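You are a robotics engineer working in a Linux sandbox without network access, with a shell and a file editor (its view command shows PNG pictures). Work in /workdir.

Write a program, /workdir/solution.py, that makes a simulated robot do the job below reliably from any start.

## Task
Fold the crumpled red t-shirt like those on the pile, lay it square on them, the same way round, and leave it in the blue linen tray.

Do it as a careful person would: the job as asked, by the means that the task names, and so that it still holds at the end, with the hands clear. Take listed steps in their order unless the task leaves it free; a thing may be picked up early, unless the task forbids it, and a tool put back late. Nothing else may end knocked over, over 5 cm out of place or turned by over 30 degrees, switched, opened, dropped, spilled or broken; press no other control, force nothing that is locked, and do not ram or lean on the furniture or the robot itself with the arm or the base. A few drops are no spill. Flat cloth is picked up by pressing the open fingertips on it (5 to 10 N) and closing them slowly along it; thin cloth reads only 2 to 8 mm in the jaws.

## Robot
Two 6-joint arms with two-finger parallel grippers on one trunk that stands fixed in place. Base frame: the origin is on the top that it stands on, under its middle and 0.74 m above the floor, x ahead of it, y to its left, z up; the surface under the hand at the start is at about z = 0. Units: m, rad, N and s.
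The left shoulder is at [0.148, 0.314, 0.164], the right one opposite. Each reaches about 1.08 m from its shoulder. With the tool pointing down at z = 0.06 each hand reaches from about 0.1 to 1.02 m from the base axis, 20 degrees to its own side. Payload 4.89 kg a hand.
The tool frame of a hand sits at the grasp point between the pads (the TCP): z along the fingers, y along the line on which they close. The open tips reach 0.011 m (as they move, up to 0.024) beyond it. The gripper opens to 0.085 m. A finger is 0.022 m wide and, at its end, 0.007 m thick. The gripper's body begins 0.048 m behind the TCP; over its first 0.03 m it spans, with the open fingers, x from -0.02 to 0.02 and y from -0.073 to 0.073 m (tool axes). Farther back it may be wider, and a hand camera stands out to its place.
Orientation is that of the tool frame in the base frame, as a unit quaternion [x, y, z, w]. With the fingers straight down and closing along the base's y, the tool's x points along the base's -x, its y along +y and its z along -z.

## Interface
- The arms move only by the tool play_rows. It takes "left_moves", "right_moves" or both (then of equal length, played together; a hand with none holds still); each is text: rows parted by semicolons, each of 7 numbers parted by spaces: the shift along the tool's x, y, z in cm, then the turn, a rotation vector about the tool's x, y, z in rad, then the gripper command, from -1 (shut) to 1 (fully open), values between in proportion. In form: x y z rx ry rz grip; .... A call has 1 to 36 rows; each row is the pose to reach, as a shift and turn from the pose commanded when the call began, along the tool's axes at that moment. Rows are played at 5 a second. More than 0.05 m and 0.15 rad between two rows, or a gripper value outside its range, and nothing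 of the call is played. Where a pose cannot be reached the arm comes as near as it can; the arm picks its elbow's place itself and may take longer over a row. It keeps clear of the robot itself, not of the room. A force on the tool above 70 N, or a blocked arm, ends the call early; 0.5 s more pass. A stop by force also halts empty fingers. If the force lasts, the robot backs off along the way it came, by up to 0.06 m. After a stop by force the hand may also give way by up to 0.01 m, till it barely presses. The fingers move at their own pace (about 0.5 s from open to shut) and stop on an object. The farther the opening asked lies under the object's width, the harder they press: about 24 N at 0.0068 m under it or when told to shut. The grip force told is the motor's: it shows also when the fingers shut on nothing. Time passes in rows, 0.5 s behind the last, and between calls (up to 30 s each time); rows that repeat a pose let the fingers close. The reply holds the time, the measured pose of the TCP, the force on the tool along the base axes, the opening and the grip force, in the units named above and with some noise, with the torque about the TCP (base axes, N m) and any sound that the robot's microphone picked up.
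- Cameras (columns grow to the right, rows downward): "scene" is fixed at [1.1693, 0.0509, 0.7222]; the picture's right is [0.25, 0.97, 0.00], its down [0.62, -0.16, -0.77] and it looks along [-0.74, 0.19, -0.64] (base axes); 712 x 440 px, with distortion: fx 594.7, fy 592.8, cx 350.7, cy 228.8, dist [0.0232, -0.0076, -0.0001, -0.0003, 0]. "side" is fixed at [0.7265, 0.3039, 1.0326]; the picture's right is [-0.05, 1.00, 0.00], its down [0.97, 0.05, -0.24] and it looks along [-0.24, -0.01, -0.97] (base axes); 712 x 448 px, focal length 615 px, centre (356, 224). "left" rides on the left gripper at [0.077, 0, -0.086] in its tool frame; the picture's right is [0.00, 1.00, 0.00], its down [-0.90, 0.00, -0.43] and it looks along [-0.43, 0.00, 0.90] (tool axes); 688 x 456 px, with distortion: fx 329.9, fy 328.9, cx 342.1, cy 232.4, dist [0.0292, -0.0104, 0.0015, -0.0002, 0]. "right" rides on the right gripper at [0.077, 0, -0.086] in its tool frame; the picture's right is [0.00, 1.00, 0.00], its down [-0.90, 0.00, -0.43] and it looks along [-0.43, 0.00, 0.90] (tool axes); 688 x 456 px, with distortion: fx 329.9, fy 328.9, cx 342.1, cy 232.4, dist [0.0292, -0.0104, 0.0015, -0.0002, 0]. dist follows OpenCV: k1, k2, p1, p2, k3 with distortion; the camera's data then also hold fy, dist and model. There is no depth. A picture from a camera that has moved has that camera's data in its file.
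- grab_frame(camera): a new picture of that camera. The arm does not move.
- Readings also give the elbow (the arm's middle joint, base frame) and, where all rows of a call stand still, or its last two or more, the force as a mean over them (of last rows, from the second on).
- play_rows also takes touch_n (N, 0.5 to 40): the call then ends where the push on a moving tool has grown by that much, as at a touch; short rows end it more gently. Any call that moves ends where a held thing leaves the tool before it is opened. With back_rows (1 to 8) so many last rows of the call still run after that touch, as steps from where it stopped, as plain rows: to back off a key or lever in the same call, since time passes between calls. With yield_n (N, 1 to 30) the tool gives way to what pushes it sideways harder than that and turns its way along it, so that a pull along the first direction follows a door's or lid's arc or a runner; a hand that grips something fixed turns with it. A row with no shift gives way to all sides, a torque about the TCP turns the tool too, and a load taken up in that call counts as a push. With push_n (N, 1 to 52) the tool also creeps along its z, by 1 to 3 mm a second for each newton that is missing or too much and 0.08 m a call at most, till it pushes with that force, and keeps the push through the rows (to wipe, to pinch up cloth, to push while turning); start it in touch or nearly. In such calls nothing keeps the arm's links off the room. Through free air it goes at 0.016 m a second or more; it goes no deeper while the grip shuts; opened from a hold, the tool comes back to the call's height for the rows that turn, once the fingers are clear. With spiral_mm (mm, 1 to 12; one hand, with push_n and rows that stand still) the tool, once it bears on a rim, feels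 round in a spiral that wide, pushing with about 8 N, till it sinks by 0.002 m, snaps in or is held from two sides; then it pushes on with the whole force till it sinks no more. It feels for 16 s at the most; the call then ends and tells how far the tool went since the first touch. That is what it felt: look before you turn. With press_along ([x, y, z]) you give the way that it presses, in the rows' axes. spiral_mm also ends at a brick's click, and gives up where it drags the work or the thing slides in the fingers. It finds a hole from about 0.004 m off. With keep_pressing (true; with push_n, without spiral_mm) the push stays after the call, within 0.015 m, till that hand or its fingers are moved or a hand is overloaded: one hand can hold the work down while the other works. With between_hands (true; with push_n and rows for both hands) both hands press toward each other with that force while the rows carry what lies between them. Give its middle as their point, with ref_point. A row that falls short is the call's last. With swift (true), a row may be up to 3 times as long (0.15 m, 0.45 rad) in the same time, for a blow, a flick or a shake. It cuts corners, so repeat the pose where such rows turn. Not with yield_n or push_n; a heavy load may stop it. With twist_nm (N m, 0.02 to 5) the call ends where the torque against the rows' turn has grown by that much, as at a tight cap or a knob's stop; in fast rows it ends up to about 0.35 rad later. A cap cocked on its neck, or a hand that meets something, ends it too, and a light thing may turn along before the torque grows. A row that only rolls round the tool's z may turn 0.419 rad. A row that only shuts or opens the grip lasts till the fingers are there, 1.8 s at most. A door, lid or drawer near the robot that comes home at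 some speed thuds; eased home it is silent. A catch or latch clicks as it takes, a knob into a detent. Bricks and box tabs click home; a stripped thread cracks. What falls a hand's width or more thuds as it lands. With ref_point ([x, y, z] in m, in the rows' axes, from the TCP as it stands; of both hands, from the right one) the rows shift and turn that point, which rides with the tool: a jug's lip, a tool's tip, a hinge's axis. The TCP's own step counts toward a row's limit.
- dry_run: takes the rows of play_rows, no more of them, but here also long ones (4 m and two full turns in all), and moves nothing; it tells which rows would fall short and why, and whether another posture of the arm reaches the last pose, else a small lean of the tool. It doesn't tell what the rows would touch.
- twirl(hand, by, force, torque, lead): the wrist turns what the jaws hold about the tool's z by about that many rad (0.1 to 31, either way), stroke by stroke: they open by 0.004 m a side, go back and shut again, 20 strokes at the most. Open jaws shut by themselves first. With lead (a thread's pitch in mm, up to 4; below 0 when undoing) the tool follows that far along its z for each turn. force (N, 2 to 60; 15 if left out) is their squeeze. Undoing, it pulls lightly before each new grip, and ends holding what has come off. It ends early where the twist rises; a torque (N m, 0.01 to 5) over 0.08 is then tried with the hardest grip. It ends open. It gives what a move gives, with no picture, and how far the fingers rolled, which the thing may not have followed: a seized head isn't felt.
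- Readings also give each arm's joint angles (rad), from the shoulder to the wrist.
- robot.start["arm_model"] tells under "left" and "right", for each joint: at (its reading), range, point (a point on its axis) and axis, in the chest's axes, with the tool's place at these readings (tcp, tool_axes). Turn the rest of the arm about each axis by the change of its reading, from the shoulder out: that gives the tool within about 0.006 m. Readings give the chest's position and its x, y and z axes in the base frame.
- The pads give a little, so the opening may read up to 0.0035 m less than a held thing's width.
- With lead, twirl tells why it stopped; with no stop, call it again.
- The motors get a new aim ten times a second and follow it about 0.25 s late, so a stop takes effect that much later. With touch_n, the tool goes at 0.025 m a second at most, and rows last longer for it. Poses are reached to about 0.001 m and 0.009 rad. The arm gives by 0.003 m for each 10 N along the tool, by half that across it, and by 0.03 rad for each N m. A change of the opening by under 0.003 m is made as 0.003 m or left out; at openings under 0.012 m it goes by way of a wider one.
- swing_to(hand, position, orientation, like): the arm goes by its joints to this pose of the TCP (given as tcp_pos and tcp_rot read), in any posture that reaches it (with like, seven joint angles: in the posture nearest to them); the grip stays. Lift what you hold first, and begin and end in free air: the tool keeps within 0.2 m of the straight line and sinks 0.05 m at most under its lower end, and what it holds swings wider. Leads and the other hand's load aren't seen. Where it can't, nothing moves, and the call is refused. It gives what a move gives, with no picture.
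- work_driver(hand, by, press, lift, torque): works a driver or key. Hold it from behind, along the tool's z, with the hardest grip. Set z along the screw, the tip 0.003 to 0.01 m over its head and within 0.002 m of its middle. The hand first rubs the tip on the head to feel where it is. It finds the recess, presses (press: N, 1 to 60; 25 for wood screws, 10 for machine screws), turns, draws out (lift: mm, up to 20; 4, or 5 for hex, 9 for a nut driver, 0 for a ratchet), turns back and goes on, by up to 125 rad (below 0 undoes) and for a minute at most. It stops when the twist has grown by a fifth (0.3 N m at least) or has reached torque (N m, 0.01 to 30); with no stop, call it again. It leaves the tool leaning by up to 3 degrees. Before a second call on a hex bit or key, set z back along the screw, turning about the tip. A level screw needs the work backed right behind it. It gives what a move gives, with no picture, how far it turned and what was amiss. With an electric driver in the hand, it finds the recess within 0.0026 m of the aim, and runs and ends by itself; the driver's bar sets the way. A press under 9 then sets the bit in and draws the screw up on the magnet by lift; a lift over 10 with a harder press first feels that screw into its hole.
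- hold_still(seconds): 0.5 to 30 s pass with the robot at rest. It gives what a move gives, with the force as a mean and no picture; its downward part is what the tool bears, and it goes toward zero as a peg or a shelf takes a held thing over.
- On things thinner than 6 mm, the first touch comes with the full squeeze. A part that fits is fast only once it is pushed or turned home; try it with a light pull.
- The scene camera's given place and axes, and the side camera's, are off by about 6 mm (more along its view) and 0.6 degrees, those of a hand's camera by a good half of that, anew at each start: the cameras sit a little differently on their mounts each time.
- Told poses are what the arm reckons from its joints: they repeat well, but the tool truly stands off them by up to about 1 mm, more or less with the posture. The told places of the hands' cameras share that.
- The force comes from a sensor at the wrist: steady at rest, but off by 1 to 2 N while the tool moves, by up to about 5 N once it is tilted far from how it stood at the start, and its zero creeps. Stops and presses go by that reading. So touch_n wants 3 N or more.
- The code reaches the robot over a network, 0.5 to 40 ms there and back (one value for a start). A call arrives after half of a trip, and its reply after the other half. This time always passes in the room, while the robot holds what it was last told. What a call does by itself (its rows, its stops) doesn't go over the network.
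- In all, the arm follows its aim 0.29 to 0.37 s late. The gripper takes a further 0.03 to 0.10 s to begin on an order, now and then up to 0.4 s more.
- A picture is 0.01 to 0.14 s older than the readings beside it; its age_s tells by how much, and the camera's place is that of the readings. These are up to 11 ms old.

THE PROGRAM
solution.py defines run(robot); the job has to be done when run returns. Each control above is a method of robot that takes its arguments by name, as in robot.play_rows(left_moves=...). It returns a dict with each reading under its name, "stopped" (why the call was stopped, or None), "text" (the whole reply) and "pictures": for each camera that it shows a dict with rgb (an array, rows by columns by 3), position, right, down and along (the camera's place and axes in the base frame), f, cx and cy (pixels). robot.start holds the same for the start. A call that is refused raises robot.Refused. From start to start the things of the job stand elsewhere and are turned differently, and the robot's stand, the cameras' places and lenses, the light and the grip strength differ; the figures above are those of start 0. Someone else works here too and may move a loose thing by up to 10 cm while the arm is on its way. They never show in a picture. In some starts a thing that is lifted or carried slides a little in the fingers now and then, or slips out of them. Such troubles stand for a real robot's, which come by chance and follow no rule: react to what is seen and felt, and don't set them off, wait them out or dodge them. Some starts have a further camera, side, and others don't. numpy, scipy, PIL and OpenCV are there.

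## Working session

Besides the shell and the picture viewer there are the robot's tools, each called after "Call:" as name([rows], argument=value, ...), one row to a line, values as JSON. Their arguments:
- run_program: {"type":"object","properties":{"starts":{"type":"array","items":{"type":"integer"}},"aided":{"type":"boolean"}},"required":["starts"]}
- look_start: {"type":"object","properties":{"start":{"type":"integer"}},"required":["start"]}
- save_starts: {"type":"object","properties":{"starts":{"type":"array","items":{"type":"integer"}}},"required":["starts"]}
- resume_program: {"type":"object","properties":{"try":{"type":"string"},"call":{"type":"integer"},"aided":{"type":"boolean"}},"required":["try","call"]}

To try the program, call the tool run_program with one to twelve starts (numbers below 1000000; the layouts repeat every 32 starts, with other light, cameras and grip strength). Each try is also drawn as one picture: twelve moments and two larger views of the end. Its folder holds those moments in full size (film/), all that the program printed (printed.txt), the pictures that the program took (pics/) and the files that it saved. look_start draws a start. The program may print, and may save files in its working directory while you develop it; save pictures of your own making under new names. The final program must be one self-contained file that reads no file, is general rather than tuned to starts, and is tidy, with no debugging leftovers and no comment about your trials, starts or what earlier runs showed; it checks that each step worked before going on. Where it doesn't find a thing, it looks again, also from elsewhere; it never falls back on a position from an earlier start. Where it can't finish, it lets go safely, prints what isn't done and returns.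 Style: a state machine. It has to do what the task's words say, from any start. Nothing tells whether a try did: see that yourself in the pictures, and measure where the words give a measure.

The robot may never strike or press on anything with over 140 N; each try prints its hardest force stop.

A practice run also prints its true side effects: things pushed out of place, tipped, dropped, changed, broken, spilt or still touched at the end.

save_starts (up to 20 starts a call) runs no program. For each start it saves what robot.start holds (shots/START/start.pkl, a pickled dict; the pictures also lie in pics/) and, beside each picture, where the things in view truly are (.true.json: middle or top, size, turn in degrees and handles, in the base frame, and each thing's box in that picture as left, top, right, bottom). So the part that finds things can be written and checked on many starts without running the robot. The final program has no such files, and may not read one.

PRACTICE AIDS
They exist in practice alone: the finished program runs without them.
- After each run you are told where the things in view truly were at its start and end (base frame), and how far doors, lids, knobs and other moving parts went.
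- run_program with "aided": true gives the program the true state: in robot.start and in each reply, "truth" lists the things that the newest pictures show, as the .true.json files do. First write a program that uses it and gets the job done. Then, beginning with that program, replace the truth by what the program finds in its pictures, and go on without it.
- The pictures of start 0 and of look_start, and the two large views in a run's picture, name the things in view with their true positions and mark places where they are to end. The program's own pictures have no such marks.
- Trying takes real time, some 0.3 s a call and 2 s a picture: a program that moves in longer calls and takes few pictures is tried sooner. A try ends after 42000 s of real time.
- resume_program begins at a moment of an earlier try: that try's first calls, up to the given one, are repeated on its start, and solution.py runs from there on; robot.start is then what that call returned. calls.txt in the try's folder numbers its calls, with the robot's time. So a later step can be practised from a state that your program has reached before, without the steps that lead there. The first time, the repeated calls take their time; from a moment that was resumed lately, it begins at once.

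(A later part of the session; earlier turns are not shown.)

```bash
cd /workdir; sed -n 1,400p src/c_job.py
```

```text
# ---------------------------------------------------------------- where and how to lay the shirt

DIAGONAL = 0.7
HOLD_COSTS = {"hem": 0, "side": 5, "shoulder": 0}
PACKET = 0.36
WAIST = SHIRT_LENGTH - PACKET
GATHER = 0.022
HOVER = 0.1
FAST, CARRY, SLOW = 0.55, 0.33, 0.15
HANG_PLACE = np.array([0.48, 0.0])
CAMERA = np.array([0.077, 0, -0.086 - FINGERTIP])
PLACES = Frame(*(lambda x, y, angle: (np.c_[x.ravel(), y.ravel()], angle.ravel()))(
    *np.meshgrid(np.arange(0.1, 0.85, 0.02), np.arange(-0.45, 0.55, 0.02), np.arange(-24, 24) * PI / 24)))

# The hands' zigzag over the pile: speed, distance back from the last place, height.
ZIGZAG = [(CARRY, 0.035, 0.51), (0.2, 0.293, 0.278), (0.2, 0.138, 0.172), (0.2, 0.033, 0.067), (0.1, 0, 0.018)]
# A hand scoops up all layers of a crease: how far in it grips, how much it is tilted, and how far it sweeps.
BITE, TILT, SWEEP = 0.033, 0.45, 0.027

# How a held shirt comes to lie: the hands' speed and places at each stage, the way that they draw it,
# and the points that it then covers.
Layout = namedtuple("Layout", "stages way cover")
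# A layout put somewhere, a name for the hold, and the places where the hands pinch.
Option = namedtuple("Option", "cost layout frame hold points", defaults=[None, None])


def ramp(value, easy, limit):
    share = (value - easy) / (limit - easy)
    return np.where(share > 1, np.inf, np.clip(share, 0, 1) ** 2)


def reach_effort(hand, point, height=0.0):
    """A rough cost of having a hand at a place."""
    own, other = (length(point - BASES[h][:2]) for h in (hand, OTHER[hand]))
    return (ramp(np.hypot(own, max(height - 0.16, 0)), 0.85, 1.04) + ramp(own, 0.34, 0.24)
            + ramp(other, 0.33, 0.2) + ramp(length(point), 0.3, 0.14))


def effort(left, right, heights=(0.0, 0.0)):
    """A rough cost of having both hands at places."""
    crossed = np.abs(wrap(bearing(left - right) - bearing((left + right) / 2 + [0.3, 0]) - PI / 2))
    return sum(map(reach_effort, HANDS, (left, right), heights)) + ramp(crossed, 0.7, 2.2)


def either_way(*pairs):
    """The cost of taking both hands through pairs of places, whichever hand takes which."""
    return np.minimum(sum(effort(a, b) for a, b in pairs), sum(effort(b, a) for a, b in pairs))


def drawn_flat(ends, way, depth, cover):
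    """The layout of a shirt that hangs by two points and is drawn over the table until they are at their ends."""
    path = [(CARRY, depth + 0.05, depth + 0.04), (CARRY, 0.86 * depth, 0.8 * depth), (0.38, 0.42 * depth, 0.35 * depth),
            (0.3, 0.06, 0.035), (SLOW, 0, 0.012)]
    return Layout([(speed, lifted({hand: end - back * unit(way) for hand, end in ends.items()}, height))
                   for speed, back, height in path], way, cover)


def turned_over(starts, ends, rise, height):
    """The stages that take two held points over to their ends in low arcs."""
    return [(SLOW if angle > 3 else 0.28,
             {hand: np.array([*(start + (ends[hand] - start) * (1 - math.cos(angle)) / 2),
                              height + rise * length(ends[hand] - start) * math.sin(angle)])
              for hand, start in starts.items()}) for angle in np.linspace(0, PI, 7)[1:]]


def rough_layouts(span):
    """The layouts of a shirt that is held by any two points."""
    depth = np.interp(span, [0.5, 0.72], [0.62, 0.47])
    cover = cover_points(np.array([[0, span / 2], [0, -span / 2], [-depth, -0.17], [-depth, 0.17]]))
    return [drawn_flat({"left": np.array([0, y]), "right": np.array([0, -y])}, 0.0, depth, cover)
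            for y in (span / 2, -span / 2)]


def flat_layout(corners):
    """The layout of a shirt that is held by its hem, by its shoulders or by one side."""
    (kind, side), (_, other) = corners
    way, depth = (side * PI / 2, 0.56) if side == other else (PI, 0.635) if kind == "hem" else (0.0, 0.57)
    return drawn_flat(dict(zip(HANDS, map(grasp_place, corners))), way, depth, COVER)


def hold_name(corners):
    """The name of the hold by two corners, if the shirt hangs flat from them."""
    (kind, side), (other_kind, other_side) = corners
    if side == other_side:
        return "side" if {kind, other_kind} == {"hem", "sleeve"} else None
    return kind if kind == other_kind != "sleeve" else None


def spanned(layout, span):
    """The layout with the hands a given distance apart."""
    stages = [(speed, spaced((ends["left"] + ends["right"])[:2] / 2, bearing(ends["left"] - ends["right"]), span,
                             ends["left"][2])) for speed, ends in layout.stages]
    return layout._replace(stages=stages)


def folded_places(places, side):
    """Where places on one side go when it is folded in."""
    return places * [1, -1] + [0, side * (2 * SIDE_FOLD + GATHER)]


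def hem_places(side):
    """Where the hem is pinched once one side is folded in."""
    return np.array([[INSET, side * (SIDE_FOLD - INSET)], [INSET, -side * 0.2]])


def raised_places(places, side):
    """Where places on the hem go when it is brought up over the waist."""
    return places * [-1, 1] + [2 * WAIST - GATHER, -side * 0.004]


def crease_places(side):
    """Where the half folded shirt is held on its folded side: at the shoulder and at the waist."""
    return np.array([[0.55, side * (SIDE_FOLD - BITE)], [WAIST + 0.035, side * (SIDE_FOLD - BITE)]])


def pile_layout(hands, side, places=None, middle=WAIST + PACKET / 2):
    """The layout, in the pile's frame, of the half folded shirt that is held at two places on its crease."""
    places = crease_places(side) if places is None else places
    along = dict(zip(hands, middle - places[:, 0] + [-0.005, 0.005]))
    stages = [(speed, {hand: np.array([along[hand], side * (SIDE_FOLD - 0.027 - back), PILE_TOP + height])
                       for hand in HANDS}) for speed, back, height in ZIGZAG]
    return Layout(stages, side * PI / 2, PILE_OUTLINE)


def stage_effort(points, frames):
    return effort(*(frames.world(points[hand]) for hand in HANDS), [points[hand][2] for hand in HANDS])


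def placements(layout, room, goal):
    """Options of frames in which the shirt could be laid out, the best first."""
    def kept(frames, cost):
        return Frame(frames.origin[cost < np.inf], frames.angle[cost < np.inf]), cost[cost < np.inf]

    way, across = unit(layout.way), unit(layout.way + PI / 2)
    farthest, *_, last = sorted((points for _, points in layout.stages), key=lambda points: points["left"][:2] @ way)
    frames = PLACES.moved(-layout.cover.mean(0))
    frames, cost = kept(frames, stage_effort(last, frames))
    for end in last.values():
        cost += ramp(room.free(frames.world(end)), 0.06, 0.02)
        cost += ramp(room.off_tray(frames.world(end[:2] - 0.1 * way)), 0.06, 0.02)
    frames, cost = kept(frames, cost + stage_effort(farthest, frames))
    spread = (layout.cover - farthest["left"][:2]) @ across
    curtain = frames.world(farthest["left"][:2] + np.linspace(spread.min(), spread.max(), 9)[:, None, None] * across)
    cost += 3 * ramp(off_robot(curtain).min(0), 0.16, 0.06) + ramp(room.off_counter(curtain).min(0), 0.15, 0.05)
    frames, cost = kept(frames, cost)
    points = frames.world(layout.cover[:, None])
    off = (room.on_table(points) < 0).mean(0)
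    cost += 3 * ramp(off, 0, 0.3) + 5 * off
    cost += 3 * ramp(room.off_tray(points).min(0), 0.04, -0.03) + 3 * ramp(off_robot(points).min(0), 0.05, 0)
    frames, cost = kept(frames, cost)
    cost += goal(frames)
    return [Option(cost[k], layout, Frame(frames.origin[k], frames.angle[k]))
            for k in np.argsort(cost)[:36:3] if cost[k] < np.inf]


def trail_lines(hand, room):
    """Frames along whose x a hand could trail the shirt, whose far end comes to lie a little past their origin."""
    start, end = PLACES.world([-0.08, 0]), PLACES.world([0.7, 0])
    cost = reach_effort(hand, start, 0.82) + ramp(room.on_table(start), 0.08, -0.03) + ramp(-end[:, 0], -0.35, -0.15)
    cost += ramp(room.on_table(end), 0.05, -0.25) + 4 * ramp(room.off_tray(PLACES.world([0.47, 0])), 0.2, 0.04)
    for x in (0.02, 0.3):
        cost += effort(**{hand: end, OTHER[hand]: PLACES.world([x, 0])}) / 2
    for x in (-0.02, 0.14, 0.3):
        cost += 2 * ramp(room.free(PLACES.world([x, 0])), 0.15, 0.04)
    for x in (0.4, 0.55, 0.7):
        cost += ramp(off_robot(PLACES.world([x, 0])), 0.22, 0.1)
    return [Frame(PLACES.origin[k], PLACES.angle[k]) for k in np.argsort(cost)[:30:2] if cost[k] < np.inf]


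def pair_step(speed, left, right, grip=SHUT, tilt=None, rests=False, pause=0.0):
    """A step of both hands, which head along the line between them; a tilt points their fingers off it that way."""
    yaw = wrap(bearing(np.subtract(left, right)), PI / 2)
    leans = ANY_LEAN if tilt is None else BOTH_TIPS_DOWN + [0, np.dot(tilt, unit(yaw + PI / 2))]
    return Step(speed, {hand: Aim(point, yaw, grip, leans, rests) for hand, point in zip(HANDS, (left, right))}, pause)


def lifted(points, height):
    return {hand: np.array([*point[:2], height]) for hand, point in points.items()}


def shifted(points, across, rise=0.0):
    return {hand: point + [*across, rise] for hand, point in points.items()}


def descent(points, grip=AJAR, tilt=(0, 0)):
    """Steps that bring the open fingers of both hands down on two places."""
    return [pair_step(speed, **shifted(points, (0, 0), rise), grip=grip, tilt=tilt, rests=True)
            for speed, rise in [(FAST, HOVER), (0.25, 0.025), (0.08, 0)]]


def spaced(middle, angle, span, height):
    return lifted({"left": middle + unit(angle) * span / 2, "right": middle - unit(angle) * span / 2}, height)


def carry_steps(points, middle, target, clearance):
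    """Steps that lift two held points above the middle of the cloth and swing them round to above a target."""
    (start, line), (end, final) = (((p["left"] + p["right"])[:2] / 2, (p["left"] - p["right"])[:2])
                                   for p in (points, target))
    first, last = wrap(bearing(line), PI / 2), wrap(bearing(final), PI / 2)
    route = [(start + 0.4 * (middle - start), first, 0.3)]
    route += [(middle + share * (end - middle), first + share * (last - first), 1) for share in np.linspace(0, 1, 4)]
    steps = []
    for centre, angle, rise in route:
        ends = spaced(centre, angle, length(line) + rise * (length(final) - length(line)), 0)
        for hand in HANDS:
            ends[hand][2] = (1 - rise) * points[hand][2] + rise * (target[hand][2] + clearance)
        steps.append(pair_step(CARRY, **ends))
    return steps


def placed_stages(layout, frame):
    return [(speed, {hand: np.array([*frame.world(p), p[2]]) for hand, p in ends.items()}) for speed, ends in layout.stages]


def lay_legs(option):
    """Legs that let the held shirt down and let go of it."""
    stages = placed_stages(option.layout, option.frame)
    return [[pair_step(speed, **ends) for speed, ends in stages],
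            [pair_step(speed, **shifted(stages[-1][1], (0, 0), rise), grip=AJAR, pause=pause)
             for speed, rise, pause in [(SLOW, 0, 0.35), (CARRY, 0.11, 0)]]]


def hanging_legs(points, middle, option, slack=0.0):
    """Legs that hang the shirt from two held points above where it is to be let down, do so, and let go of it."""
    ends = placed_stages(option.layout, option.frame)[0][1]
    line = ends["left"] - ends["right"]
    target = spaced((ends["left"] + ends["right"])[:2] / 2, bearing(line), length(line) - slack, ends["left"][2])
    carry = carry_steps(points, middle, target, 0.03) + [pair_step(0.07, **target)] * (not slack)
    return [carry, *lay_legs(option)]


def drape_legs(points, inward, layout, pile):
    """Legs that scoop up a crease at two points, peel it off the table, carry it to the pile, drape it and let go."""
    stages = placed_stages(layout, pile)
    back, peeled = -unit(pile.angle + layout.way), shifted(points, 0.1 * inward, 0.17)
    peel = [pair_step(SLOW, **shifted(points, 0.005 * inward, 0.04), tilt=TILT * inward),
            pair_step(0.25, **peeled, tilt=TILT * inward)]
    carry = carry_steps(peeled, (peeled["left"] + peeled["right"])[:2] / 2 + 0.1 * inward, stages[0][1], 0.04)
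    down = [pair_step(speed, **ends, tilt=TILT * back if k > 2 else None) for k, (speed, ends) in enumerate(stages)]
    let_go = [pair_step(speed, **shifted(stages[-1][1], -away * back, rise), grip=NARROW, tilt=TILT * back, pause=pause)
              for speed, away, rise, pause in [(SLOW, 0, 0.004, 0.4), (0.08, 0.035, 0.025, 0), (CARRY, 0.06, 0.11, 0)]]
    return [descent(shifted(points, -SWEEP * inward, -0.001), WIDE, TILT * inward), peel,
            carry + [down[0]._replace(speed=0.12, pause=0.6)], down[1:], let_go]


def push_ways(tray, axis, distance, gap):
    """Ways to set the open fingertips beside the tray and push it along one of its axes.

    On its left the hand leans over the tray, as the counter overhangs there.
    """
    way = np.eye(2)[axis] * np.sign(distance)
    lean, slant, aside = (0.42, 0.24, 0.02) if way[1] < 0 else (-0.12, -0.1, 0)
    side = Frame(tray.world([aside, 0] - way * (TRAY_HALF[axis] + 0.0115)), tray.angle + bearing(way))

    def at(speed, ahead, height, turn):
        aim = Aim([*side.world([ahead + slant * height, 0]), height], side.angle + turn, WIDE,
                  np.array([[-lean * math.cos(turn), 0]]), True)
        return Step(speed, {"left": aim})

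    end = abs(distance)
    return [([at(FAST, -0.008, 0.19, turn), at(0.25, -gap, 0.05, turn)], [at(0.1, -gap, 0.002, turn)],
             [at(0.1, end, 0.002, turn), at(0.1, end - 0.02, 0.006, turn), at(0.3, end - 0.03, 0.19, turn)])
            for turn in (0, PI)]


def camera_aim(place, target, yaw):
    """The aim that puts a hand's camera at a place, with a target in the part of its picture that is clear."""
    offset = Frame(place[:2], yaw).local(target)
    lean = math.atan2(length(offset), place[2]) * unit(bearing(offset)) + [-0.22, 0]
    point = place - attitude(np.array([[0, 0, 0, yaw, *lean]])).apply(CAMERA)[0]
    return Aim(point, yaw, OPEN, lean[None])


def rest_aim(hand):
    return Aim(BASES[hand] + [0.34, 0, 0.26], 0.0, OPEN)


# ---------------------------------------------------------------- the job

class Job:
    """The state machine: each state does one step and returns the next state."""

    def __init__(self, robot):
        self.robot = robot
        fixed = [p["position"] for name, p in robot.start["pictures"].items() if name not in HANDS]
        self.room = Room(fixed)
        self.arms = Arms(robot, self.room)
        self.home = self.pile = None
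        self.cloth = self.shirt = self.laid = self.side = self.grasps = self.middle = self.carriers = None
        self.holder = self.line = self.span = self.option = self.finals = None
        self.expected = HANG_PLACE
        self.corners, self.holds = {}, []
        self.trailings = self.misses = 0

    # ------------------------------------------------------------ looking

    def look(self, targets, height, keep=(), aside=(0, 0)):
        """Views from above some targets, one for each hand named; the other hand rests or keeps still."""
        for pull, drop, turn in itertools.product((0, 0.08, 0.16, 0.26), (0, 0.07), (PI / 2, 2.3, 0.5)):
            aims = {hand: rest_aim(hand) for hand in HANDS if hand not in keep}
            for hand, target in targets.items():
                outward = target - BASES[hand][:2]
                place = target + aside - unit(bearing(outward)) * pull * np.sign(length(outward) - 0.4)
                aims[hand] = camera_aim(np.array([*place, height - drop]), target, turn * np.sign(BASES[hand][1]))
            try:
                self.arms.go(Step(FAST, aims), period=2 * PI)
            except NoWay:
                continue
            return [View(self.robot.grab_frame(camera=hand)["pictures"][hand], hand, self.arms) for hand in targets]
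        raise NoWay("there is no place to look from")

    def look_around(self, centre, height=0.68, spread=0.17):
        centre = np.clip(centre, [0.3, -0.25], [0.7, 0.3])
        return self.look({"left": centre + [0, spread], "right": centre - [0, spread]}, height)

    def see_cloth(self, height=0.68, spread=0.17):
        """Looks where the shirt is expected, and again from above what shows of it if that is not all."""
        views = self.look_around(self.expected, height, spread)
        for centre in ([0.35, 0.2], [0.6, -0.15], None):
            try:
                self.cloth = Cloth(views, self.room)
                if self.cloth.hidden < 0.0005 or centre is None:
                    break
                centre = (self.cloth.centre + centre) / 2
            except Trouble:
                if centre is None:
                    raise
            views += self.look_around(centre)
        self.expected = self.cloth.centre
        return self.cloth

    def see_tray(self):
        """Finds the tray from above its right side, where the pile does not hide its rim."""
        for height in (0.62, 0.7, 0.55):
            views = self.look({"left": self.room.tray.origin}, height, aside=(0, -0.09))
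            tray, seen = find_tray(views, self.room.tray)
            self.room.tray = Frame(tray.origin, wrap(2 * tray.angle, 2 * self.room.tray.angle) / 2)
            if seen > 0.95:
                break
        return views

    # ------------------------------------------------------------ handling

    def first_way(self, ways, **options):
        """The cheapest of some ways to make a move, each given as legs of steps."""
        best = (np.inf,)
        for legs in ways:
            try:
                cost, planned = self.arms.plan(*legs, **options)
            except NoWay:
                continue
            if cost < best[0]:
                best = cost, planned
        if len(best) == 1:
            raise NoWay("the arms cannot make the move")
        return best[1]

    def stretch(self, limit):
        """Moves the hands apart until the cloth between them is taut; returns their distance."""
        points = {hand: self.arms.point(hand) for hand in HANDS}
        line = points["left"] - points["right"]
        wide = spaced((points["left"] + points["right"])[:2] / 2, bearing(line), limit, points["left"][2])
        self.arms.follow(self.arms.plan([pair_step(0.05, **wide)])[1][0], touch_n=4)
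        return length(self.arms.point("left") - self.arms.point("right"))

    def choose(self, options, legs, **settings):
        """The cheapest option whose legs the arms can serve, with these planned."""
        for option in sorted(options, key=lambda option: option.cost)[:16]:
            try:
                return option, self.arms.plan(*legs(option), **settings)[1]
            except NoWay:
                continue
        return None, None

    def lay(self, option, legs):
        """Follows legs that end with letting go of the shirt, and notes how it should lie."""
        arms = self.arms
        for leg in legs[:-1]:
            arms.follow(leg)
        self.shirt, self.expected = option.frame, option.frame.world(option.layout.cover.mean(0))
        self.laid = np.array([arms.point(hand)[:2] for hand in HANDS])
        self.holds.append(option.hold)
        arms.holding.clear()
        arms.follow(legs[-1])

    def turn_over(self, options):
        """Pinches two places of the lying shirt and turns them over by the cheapest option, which it returns."""
        option, legs = self.choose(options, lambda option: [descent(option.points), *lay_legs(option)],
                                   twists=(0, -0.6, 0.6, PI / 2))
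        if option:
            self.arms.follow(legs[0])
            self.arms.pinch(HANDS)
            self.lay(option, legs[1:])
        return option

    def fold_options(self, places, targets, rise, height, cover, hold, cost=0.0):
        """Options for turning two places of the lying shirt over to their targets, with either hand at each."""
        options = []
```

```bash
cd /workdir; sed -n 400,770p src/c_job.py
```

```text
        options = []
        for hands in (HANDS, HANDS[::-1]):
            starts, ends = dict(zip(hands, places)), dict(zip(hands, targets))
            total = cost + sum(effort(**{hand: self.shirt.world(p[hand]) for hand in HANDS}) for p in (starts, ends))
            points = lifted({hand: self.shirt.world(place) for hand, place in starts.items()}, 0.003)
            if total < np.inf and min(self.room.free(self.shirt.world(places))) > 0.003:
                options.append(Option(total, Layout(turned_over(starts, ends, rise, height), 0, cover), self.shirt, hold, points))
        return options

    def move_tray(self, target):
        """Pushes the tray with the left hand's fingertips until its middle is at a place."""
        gaps = itertools.cycle((0.01, 0.017, 0.005))
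        gap = next(gaps)
        for _ in range(6):
            views = self.see_tray()
            tray = self.room.tray
            error = tray.local(target)
            if np.abs(error).max() < 0.022:
                return views
            axis = int(np.abs(error).argmax())
            approach, sink, push = self.first_way(push_ways(tray, axis, error[axis], gap), period=2 * PI,
                                                  room=self.room.for_pushing())
            self.arms.follow(approach)
            if self.arms.follow(sink, touch_n=6) and self.arms.lowest("left") > 0.006:
                gap = next(gaps)
                self.arms.go(Step(SLOW, {"left": self.arms.here("left", self.arms.backward("left", 0.12))}),
                             room=self.room.for_pushing())
                continue
            self.arms.follow(push)
            self.room.tray = tray.moved(np.eye(2)[axis] * error[axis])
        raise Trouble("the tray does not go where it is pushed")

    # ------------------------------------------------------------ what makes a place good for the next step

    def diagonal_goal(self, frames):
        """A doubled shirt should have each end of its fold, and the corner opposite, where the hands can take them."""
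        sides = [(frames.world([0, y * self.span / 2]), frames.world([-0.42, y * 0.12])) for y in (-1, 1)]
        return sum(np.minimum(3 * ramp(self.room.free(far), 0.05, -0.05) + 2 * either_way((end, far)), 8)
                   for end, far in sides)

    def open_goal(self, frames, face_up):
        """A shirt that is only spread should lie where the hands can take it by the hem and lay it on its face."""
        cost = np.full(len(frames.angle), 22.0)
        for corners, options in self.finals.items():
            if options and hold_name(corners) == "hem":
                places = [frames.world(grasp_place((kind, -side if face_up else side))) for kind, side in corners]
                grasp = 2 * effort(*places) + sum(ramp(self.room.free(place), 0.05, 0.015) for place in places)
                cost = np.minimum(cost, grasp + options[0].cost)
        return cost + 6

    def flat_goal(self, frames):
        """A shirt on its face should lie where one of its sides can be folded in."""
        costs = []
        for side in (1, -1):
            places = np.array([grasp_place((kind, side)) for kind in ("hem", "sleeve")])
            starts, ends = (frames.world(p[:, None]) for p in (places, folded_places(places, side)))
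            cost = either_way(starts, ends) + 2 * ramp(self.room.free(starts), 0.06, 0.012).sum(0)
            open_to = cost < np.inf
            cost[open_to] += self.fold_goal(Frame(frames.origin[open_to], frames.angle[open_to]), side)
            costs.append(cost)
        return np.minimum(*costs)

    def fold_goal(self, frames, side):
        """A shirt with one side folded in should lie where its hem can be brought up and its crease be taken."""
        hem = hem_places(side)
        hem, raised = (frames.world(places[:, None]) for places in (hem, raised_places(hem, side)))
        top = frames.world(np.array([[SHIRT_LENGTH, 0.07], [SHIRT_LENGTH, -0.07], [SHOULDER, side * SIDE_FOLD],
                                     [SHOULDER, -side * SIDE_FOLD]])[:, None])
        cost = either_way(hem, raised) + 2 * ramp(self.room.free(hem), 0.08, 0.015).sum(0)
        return cost + 2 * ramp(self.room.free(top), 0.06, 0.0).sum(0) + self.docks(frames, side)[1].min(0)

    def docks(self, shirts, side):
        """Places for the tray, with the hands that take half folded shirts there, and the cost of each for each shirt."""
        rim = shirts.world(rim_points(folded_outline(side, WAIST), 0.12)[:, None])
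        grasps, wrists = (shirts.world(crease_places(side)[:, None] + [0, side * out]) for out in (0.03, 0.1))
        ways, costs = [], []
        for hands, shift in itertools.product((HANDS, HANDS[::-1]), np.arange(0, 0.4, 0.03)):
            dock = self.home.moved([0, -shift])
            cost = sum(8 * reach_effort(hand, dock.world(points[hand]), points[hand][2])
                       for _, points in pile_layout(hands, side).stages for hand in HANDS) + 2 * shift + 0.5 * (shift > 0)
            if cost < np.inf or not ways:
                ways.append((dock, hands))
                costs.append(cost + effort(**dict(zip(hands, grasps)))
                             + 3 * ramp(outside_box(dock.local(rim), TRAY_HALF).min(0), 0.07, 0.01)
                             + 3 * ramp(outside_box(dock.local(wrists), TRAY_HALF).min(0), 0.06, 0.01))
        return ways, np.array(costs)

    def plan_drape(self, hands, pile, room):
        points = lifted(dict(zip(hands, self.shirt.world(self.grasps))), 0.0)
        layout = pile_layout(hands, self.side, self.grasps, self.middle)
        return self.arms.plan(*drape_legs(points, -self.side * self.shirt.y, layout, pile), room=room)[1]

    # ------------------------------------------------------------ states

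    def survey(self):
        """Finds the table, the tray and the pile."""
        views = self.look_around(np.array([0.45, 0.05]), 0.72, 0.24)
        try:
            self.room.tray = find_tray(views)[0]
        except Trouble:
            views += self.look_around(np.array([0.3, 0.3])) + self.look_around(np.array([0.6, -0.2]))
            self.room.tray = find_tray(views)[0]
        above = self.see_tray()
        self.pile = find_pile(above, self.room.tray)
        self.room.tray = self.home = Frame(self.room.tray.origin, wrap(2 * self.room.tray.angle, 2 * self.pile.angle) / 2)
        self.room.table, self.room.table_half = find_table(views + above, self.home)
        try:
            self.cloth = Cloth(views + above, self.room)
        except Trouble:
            return self.assess
        self.expected = self.cloth.centre
        return self.pull_out if self.cloth.area < 0.12 else self.assess

    def assess(self):
        """Looks how the shirt lies and chooses what to do with it."""
        cloth = self.see_cloth()
        laid, self.laid = self.laid, None
        self.shirt, likeness = cloth.match(OUTLINE, np.arange(12) * PI / 6) if cloth.area > 0.2 else (None, 0)
        if likeness > (0.8 if laid is None or self.holds[-1] == "diagonal" else 0.7):
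            self.shirt, misfit = cloth.align(self.shirt, BODY_RIM)
            self.corners = {name: cloth.grasp_near(self.shirt.world(place), self.shirt.angle + way, 0.12)
                            for name, (place, way) in CORNERS.items()}
            if not cloth.face_up and not np.any(misfit > np.where(BODY_RIM[:, 0] > 0.5, 0.02, 0.05)):
                return self.fold_side
        else:
            self.corners = cloth.as_laid(laid) if laid is not None else {}
        return self.spread if len(self.corners) > 1 else self.pull_out

    def pull_out(self):
        """Pinches a tip of the heap and lifts it."""
        if self.cloth.area < 0.12:
            self.see_cloth(0.5, 0.13)
        tips = [(self.cloth.grasp_near(tip, way, 0.01), way) for tip, way in self.cloth.tips()]
        tips = [(place, way) for place, way in tips if self.room.free(place) > 0.01]
        for (place, way), hand in itertools.product(tips[self.misses % 3:] + tips, HANDS):
            down = [Step(speed, {hand: Aim([*place, z], way, AJAR, BOTH_TIPS_DOWN, True)})
                    for speed, z in [(FAST, 0.15), (0.25, 0.03), (0.08, 0.003)]]
            down[0].aims[OTHER[hand]] = rest_aim(OTHER[hand])
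            rise = [Step(CARRY, {hand: Aim([*(place + self.cloth.centre) / 2, 0.3], way, SHUT)})]
            try:
                approach, rise = self.arms.plan(down, rise, twists=(0, -0.5, 0.5, -1, 1))[1]
            except NoWay:
                continue
            self.arms.follow(approach)
            self.arms.pinch([hand])
            self.holder, self.trailings = hand, 0
            self.arms.follow(rise)
            return self.trail
        raise NoWay("no tip of the shirt is in reach")

    def trail(self):
        """Hangs the shirt from one hand and trails it on the table, so that its lowest corner ends farthest off."""
        arms, hand = self.arms, self.holder
        for line in trail_lines(hand, self.room):
            yaw = bearing(line.world([0.3, 0]) - BASES[hand][:2])
            steps = [Step(CARRY, {hand: Aim([*line.world([x, 0]), z], yaw, SHUT)}, pause)
                     for x, z, pause in [(-0.08, 0.82, 0.6), (0.3, 0.52, 0), (0.6, 0.3, 0), (0.7, 0.27, 0)]]
            steps[0].aims[OTHER[hand]] = rest_aim(OTHER[hand])
            try:
                leg = arms.plan(steps, twists=(0, -0.8, 0.8, PI / 2), loose=[hand])[1][0]
            except NoWay:
                continue
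            arms.follow(leg)
            self.line = line
            self.trailings += 1
            return self.take_far_end
        raise NoWay("there is no room to trail the shirt")

    def take_far_end(self):
        """Takes the trailing end with the free hand and stretches the shirt between the hands."""
        arms, line, hand = self.arms, self.line, OTHER[self.holder]
        cloth = Cloth(self.look({hand: line.world([0.16, 0])}, 0.6, keep=[self.holder]), self.room)
        tip = cloth.rim[(cloth.rim @ line.x).argmin()]
        if sample(cloth.clear, tip - 0.02 * line.x) < 0.5:
            raise Trouble("the shirt's far end is not in sight")
        held = {self.holder: arms.point(self.holder), **lifted({hand: cloth.grasp_near(tip, line.angle + PI, 0.01)}, 0.003)}
        span = min(length(held["left"] - held["right"]) + 0.05, 0.74)
        hopeful = span > 0.6 or self.trailings > 2
        down = [Step(step.speed, {hand: step.aims[hand]}) for step in descent(held)]
        hang = carry_steps(held, HANG_PLACE, spaced(HANG_PLACE, PI / 2, span if hopeful else 0.3, 0.62), 0)
        approach, hang = arms.plan(down, hang, twists=(0, -0.8, 0.8, PI / 2), loose=[self.holder])[1]
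        arms.follow(approach)
        arms.pinch([hand])
        arms.follow(hang)
        if hopeful:
            self.span = self.stretch(0.82) - 0.025
            if self.span > DIAGONAL or self.trailings > 2:
                return self.lay_open
            arms.go(pair_step(CARRY, **spaced(HANG_PLACE, PI / 2, 0.3, 0.7)))
        arms.release([self.holder], rise=0)
        self.holder = hand
        return self.trail

    def lay_open(self):
        """Lays the shirt down from the two corners by which it is stretched."""
        options = [option._replace(hold="diagonal") for layout in rough_layouts(self.span)
                   for option in placements(layout, self.room, self.diagonal_goal)]
        points = {hand: self.arms.point(hand) for hand in HANDS}
        option, legs = self.choose(options, partial(hanging_legs, points, HANG_PLACE))
        if not option:
            raise NoWay("there is no room to lay the shirt out")
        self.lay(option, legs)
        return self.assess

    def spread(self):
        """Hangs the shirt from two corners: by the hem if it can, and so that it comes to lie on its face if it can."""
        places = {name: p for name, p in self.corners.items() if p is not None and self.room.free(p) > 0.008}
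        self.finals = self.finals or {corners: placements(flat_layout(corners), self.room, self.flat_goal)
                                      for corners in itertools.permutations(CORNERS, 2) if hold_name(corners) in ("hem", "side")}
        options = []
        for names, mirror in itertools.product(itertools.permutations(places, 2), (1, -1)):
            hold = hold_name(names)
            cost = effort(*(places[name] for name in names)) + HOLD_COSTS.get(hold, np.inf) + 3 * self.holds[-2:].count(hold)
            if cost < np.inf:
                corners = tuple((kind, side * mirror) for kind, side in names)
                face_up = self.cloth.face_up == (mirror > 0)
                found = not face_up and self.finals.get(corners)
                found = found or placements(flat_layout(corners), self.room, partial(self.open_goal, face_up=face_up))
                points = lifted(dict(zip(HANDS, (places[name] for name in names))), 0.003)
                options += [option._replace(cost=cost + option.cost + 0.3 * rank, hold=hold, points=points)
                            for rank, option in enumerate(found)]
        middle = np.clip(self.cloth.centre, HANG_PLACE - [0.06, 0.2], HANG_PLACE + 0.1)
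        self.option, legs = self.choose(
            options, lambda option: [descent(option.points), *hanging_legs(option.points, middle, option, 0.04)],
            twists=(0, -0.7, 0.7, PI / 2))
        if not self.option:
            return self.pull_out
        self.arms.follow(legs[0])
        self.arms.pinch(HANDS)
        self.arms.follow(legs[1])
        return self.draw_flat

    def draw_flat(self):
        """Stretches the hanging shirt and draws it over the table until it lies flat."""
        ends = self.option.layout.stages[0][1]
        span = length(ends["left"] - ends["right"])
        spans = min(self.stretch(span + 0.04) - 0.015, span + 0.01), span - 0.02
        options = [self.option._replace(cost=k, layout=spanned(self.option.layout, s)) for k, s in enumerate(spans)]
        option, legs = self.choose(options, lay_legs)
        if not option:
            raise NoWay("the arms cannot draw the shirt flat")
        self.lay(option, legs)
        return self.assess

    def fold_side(self):
        """Folds one side in over the back, by its hem corner and its sleeve."""
        options = []
        for side in (1, -1):
            places = [self.corners[kind, side] for kind in ("hem", "sleeve")]
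            if all(place is not None for place in places):
                places = self.shirt.local(places)
                options += self.fold_options(places, folded_places(places, side), 0.27, 0.012, folded_outline(side, 0), side,
                                             self.fold_goal(Frame([self.shirt.origin], np.array([self.shirt.angle])), side)[0])
        option = self.turn_over(options)
        if not option:
            return self.spread
        self.side = option.hold
        return self.fold_hem

    def fold_hem(self):
        """Checks the folded side, and brings the hem up to the shoulders."""
        cloth, side = self.see_cloth(), self.side
        shirt, likeness = cloth.match(folded_outline(side, 0), [self.shirt.angle])
        self.shirt, bulge = shirt, _ = cloth.squared(shirt, side, (0.06, 0.18, 0.3, 0.42, 0.54))
        if likeness < 0.85 or cloth.face_up or cloth.lettered:
            self.corners = {name: cloth.grasp_near(shirt.world(place), shirt.angle + way, 0.12)
                            for name, (place, way) in CORNERS.items() if name[1] != side}
            return self.spread
        places = hem_places(side)
        places[1, 1] = -side * min(cloth.edge(shirt, (0.07, 0), (0, -side)) - 0.025, 0.2)
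        places[:, 0] = [0.12 - cloth.edge(shirt, (0.12, y), (-1, 0)) + INSET for y in places[:, 1]]
        if not self.turn_over(self.fold_options(places, raised_places(places, side), 0.3, 0.018, folded_outline(side, WAIST), "waist")):
            raise NoWay("the arms cannot bring the hem up")
        return self.measure

    def measure(self):
        """Checks the half folded shirt and finds the places to take it by."""
        cloth, side = self.see_cloth(0.55, 0.13), self.side
        shirt, likeness = cloth.match(folded_outline(side, WAIST), [self.shirt.angle])
        if likeness < 0.8:
            raise Trouble("the hem is not folded up neatly")
        self.shirt = shirt = cloth.squared(shirt, side, (0.36, 0.42, 0.48, 0.54))[0]
        waists = [0.45 - cloth.edge(shirt, (0.45, side * y), (-1, 0)) for y in (0.1, -0.1)]
        self.grasps = crease_places(side)
        self.grasps[:, 0] = max(shirt.local(self.laid), key=lambda p: side * p[1])[0] + 0.008, waists[0] + 0.035
        self.grasps[:, 1] += [side * (cloth.edge(shirt, (x, 0), (0, side)) - SIDE_FOLD) for x in self.grasps[:, 0]]
        self.middle = (SHIRT_LENGTH + np.mean(waists)) / 2
        return self.fetch_tray

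    def fetch_tray(self):
        """Brings the tray to a place where both hands can drape the shirt on its pile."""
        ways, costs = self.docks(self.shirt, self.side)
        room = copy.copy(self.room)
        for k in np.argsort(costs)[:min(np.isfinite(costs).sum(), 10)]:
            room.tray, self.carriers = ways[k]
            try:
                self.plan_drape(self.carriers, Frame(self.pile.origin + room.tray.origin - self.room.tray.origin, self.pile.angle), room)
            except NoWay:
                continue
            self.pile = find_pile(self.move_tray(room.tray.origin), self.room.tray)
            return self.drape
        raise NoWay("the arms cannot take the shirt to the pile")

    def drape(self):
        """Lifts the shirt by its folded side and lets it down on the pile in a zigzag that tucks the other side under."""
        arms = self.arms
        approach, peel, *legs = self.plan_drape(self.carriers, self.pile, self.room)
        arms.follow(approach)
        arms.pinch(HANDS, 4)
        arms.follow(peel)
        self.left_behind()
        self.lay(Option(0, Layout([], 0, PILE_OUTLINE), self.pile, "crease"), legs)
        return self.check

    def left_behind(self):
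        """Whether cloth still lies where the shoulder was before the folded side was peeled off the table."""
        hand = self.carriers[0]
        plan = Plan([View(self.robot.grab_frame(camera=hand)["pictures"][hand], hand, self.arms)], 0.006)
        spot = self.shirt.world(inner_points(box([0.04, 0.02]), 0.005) + [0.56, self.side * 0.11])
        return sample(plan.red, spot).mean() > 0.5 * sample(plan.seen, spot).mean()

    def check(self):
        """Looks whether the shirt lies square on the pile."""
        self.look_around(self.pile.origin, 0.55, 0.14)
        return self.finish

    def finish(self):
        """Puts the tray back and takes the hands away."""
        if length(self.room.tray.origin - self.home.origin) > 0.022:
            self.move_tray(self.home.origin)
        self.arms.go(Step(FAST, {hand: rest_aim(hand) for hand in HANDS}), period=2 * PI)
        return None

    def recover(self):
        """Puts down what the hands still hold and begins again with a look."""
        arms = self.arms
        self.misses += 1
        self.laid = None
        if arms.holding and max(arms.point(hand)[2] for hand in arms.holding) > 0.15:
            hand = max(arms.holding, key=lambda h: arms.point(h)[2])
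            free = OTHER[hand]
            arms.release([free], rise=0)
            cost = reach_effort(hand, PLACES.origin, 0.6) - 20 * self.room.free(PLACES.origin)
            self.expected = PLACES.origin[cost.argmin()]
            route = [(*arms.point(hand)[:2], 0.6), (*self.expected, 0.65), (*self.expected, 0.16)]
            steps = [Step(CARRY, {hand: Aim(point, arms.pose[hand][YAW], SHUT)}) for point in route]
            steps[0].aims[free] = rest_aim(free)
            arms.go(*steps)
        arms.release()
        return self.assess if self.room.table is not None else self.survey


def run(robot):
    job = Job(robot)
    state = job.survey
    for _ in range(80):
        try:
            state = state()
        except Trouble as trouble:
            print(f"{state.__name__}: {trouble}")
            if job.misses >= 12:
                break
            state = job.recover
        if state is None:
            return
    print("not done: the shirt is not folded on the pile")
```

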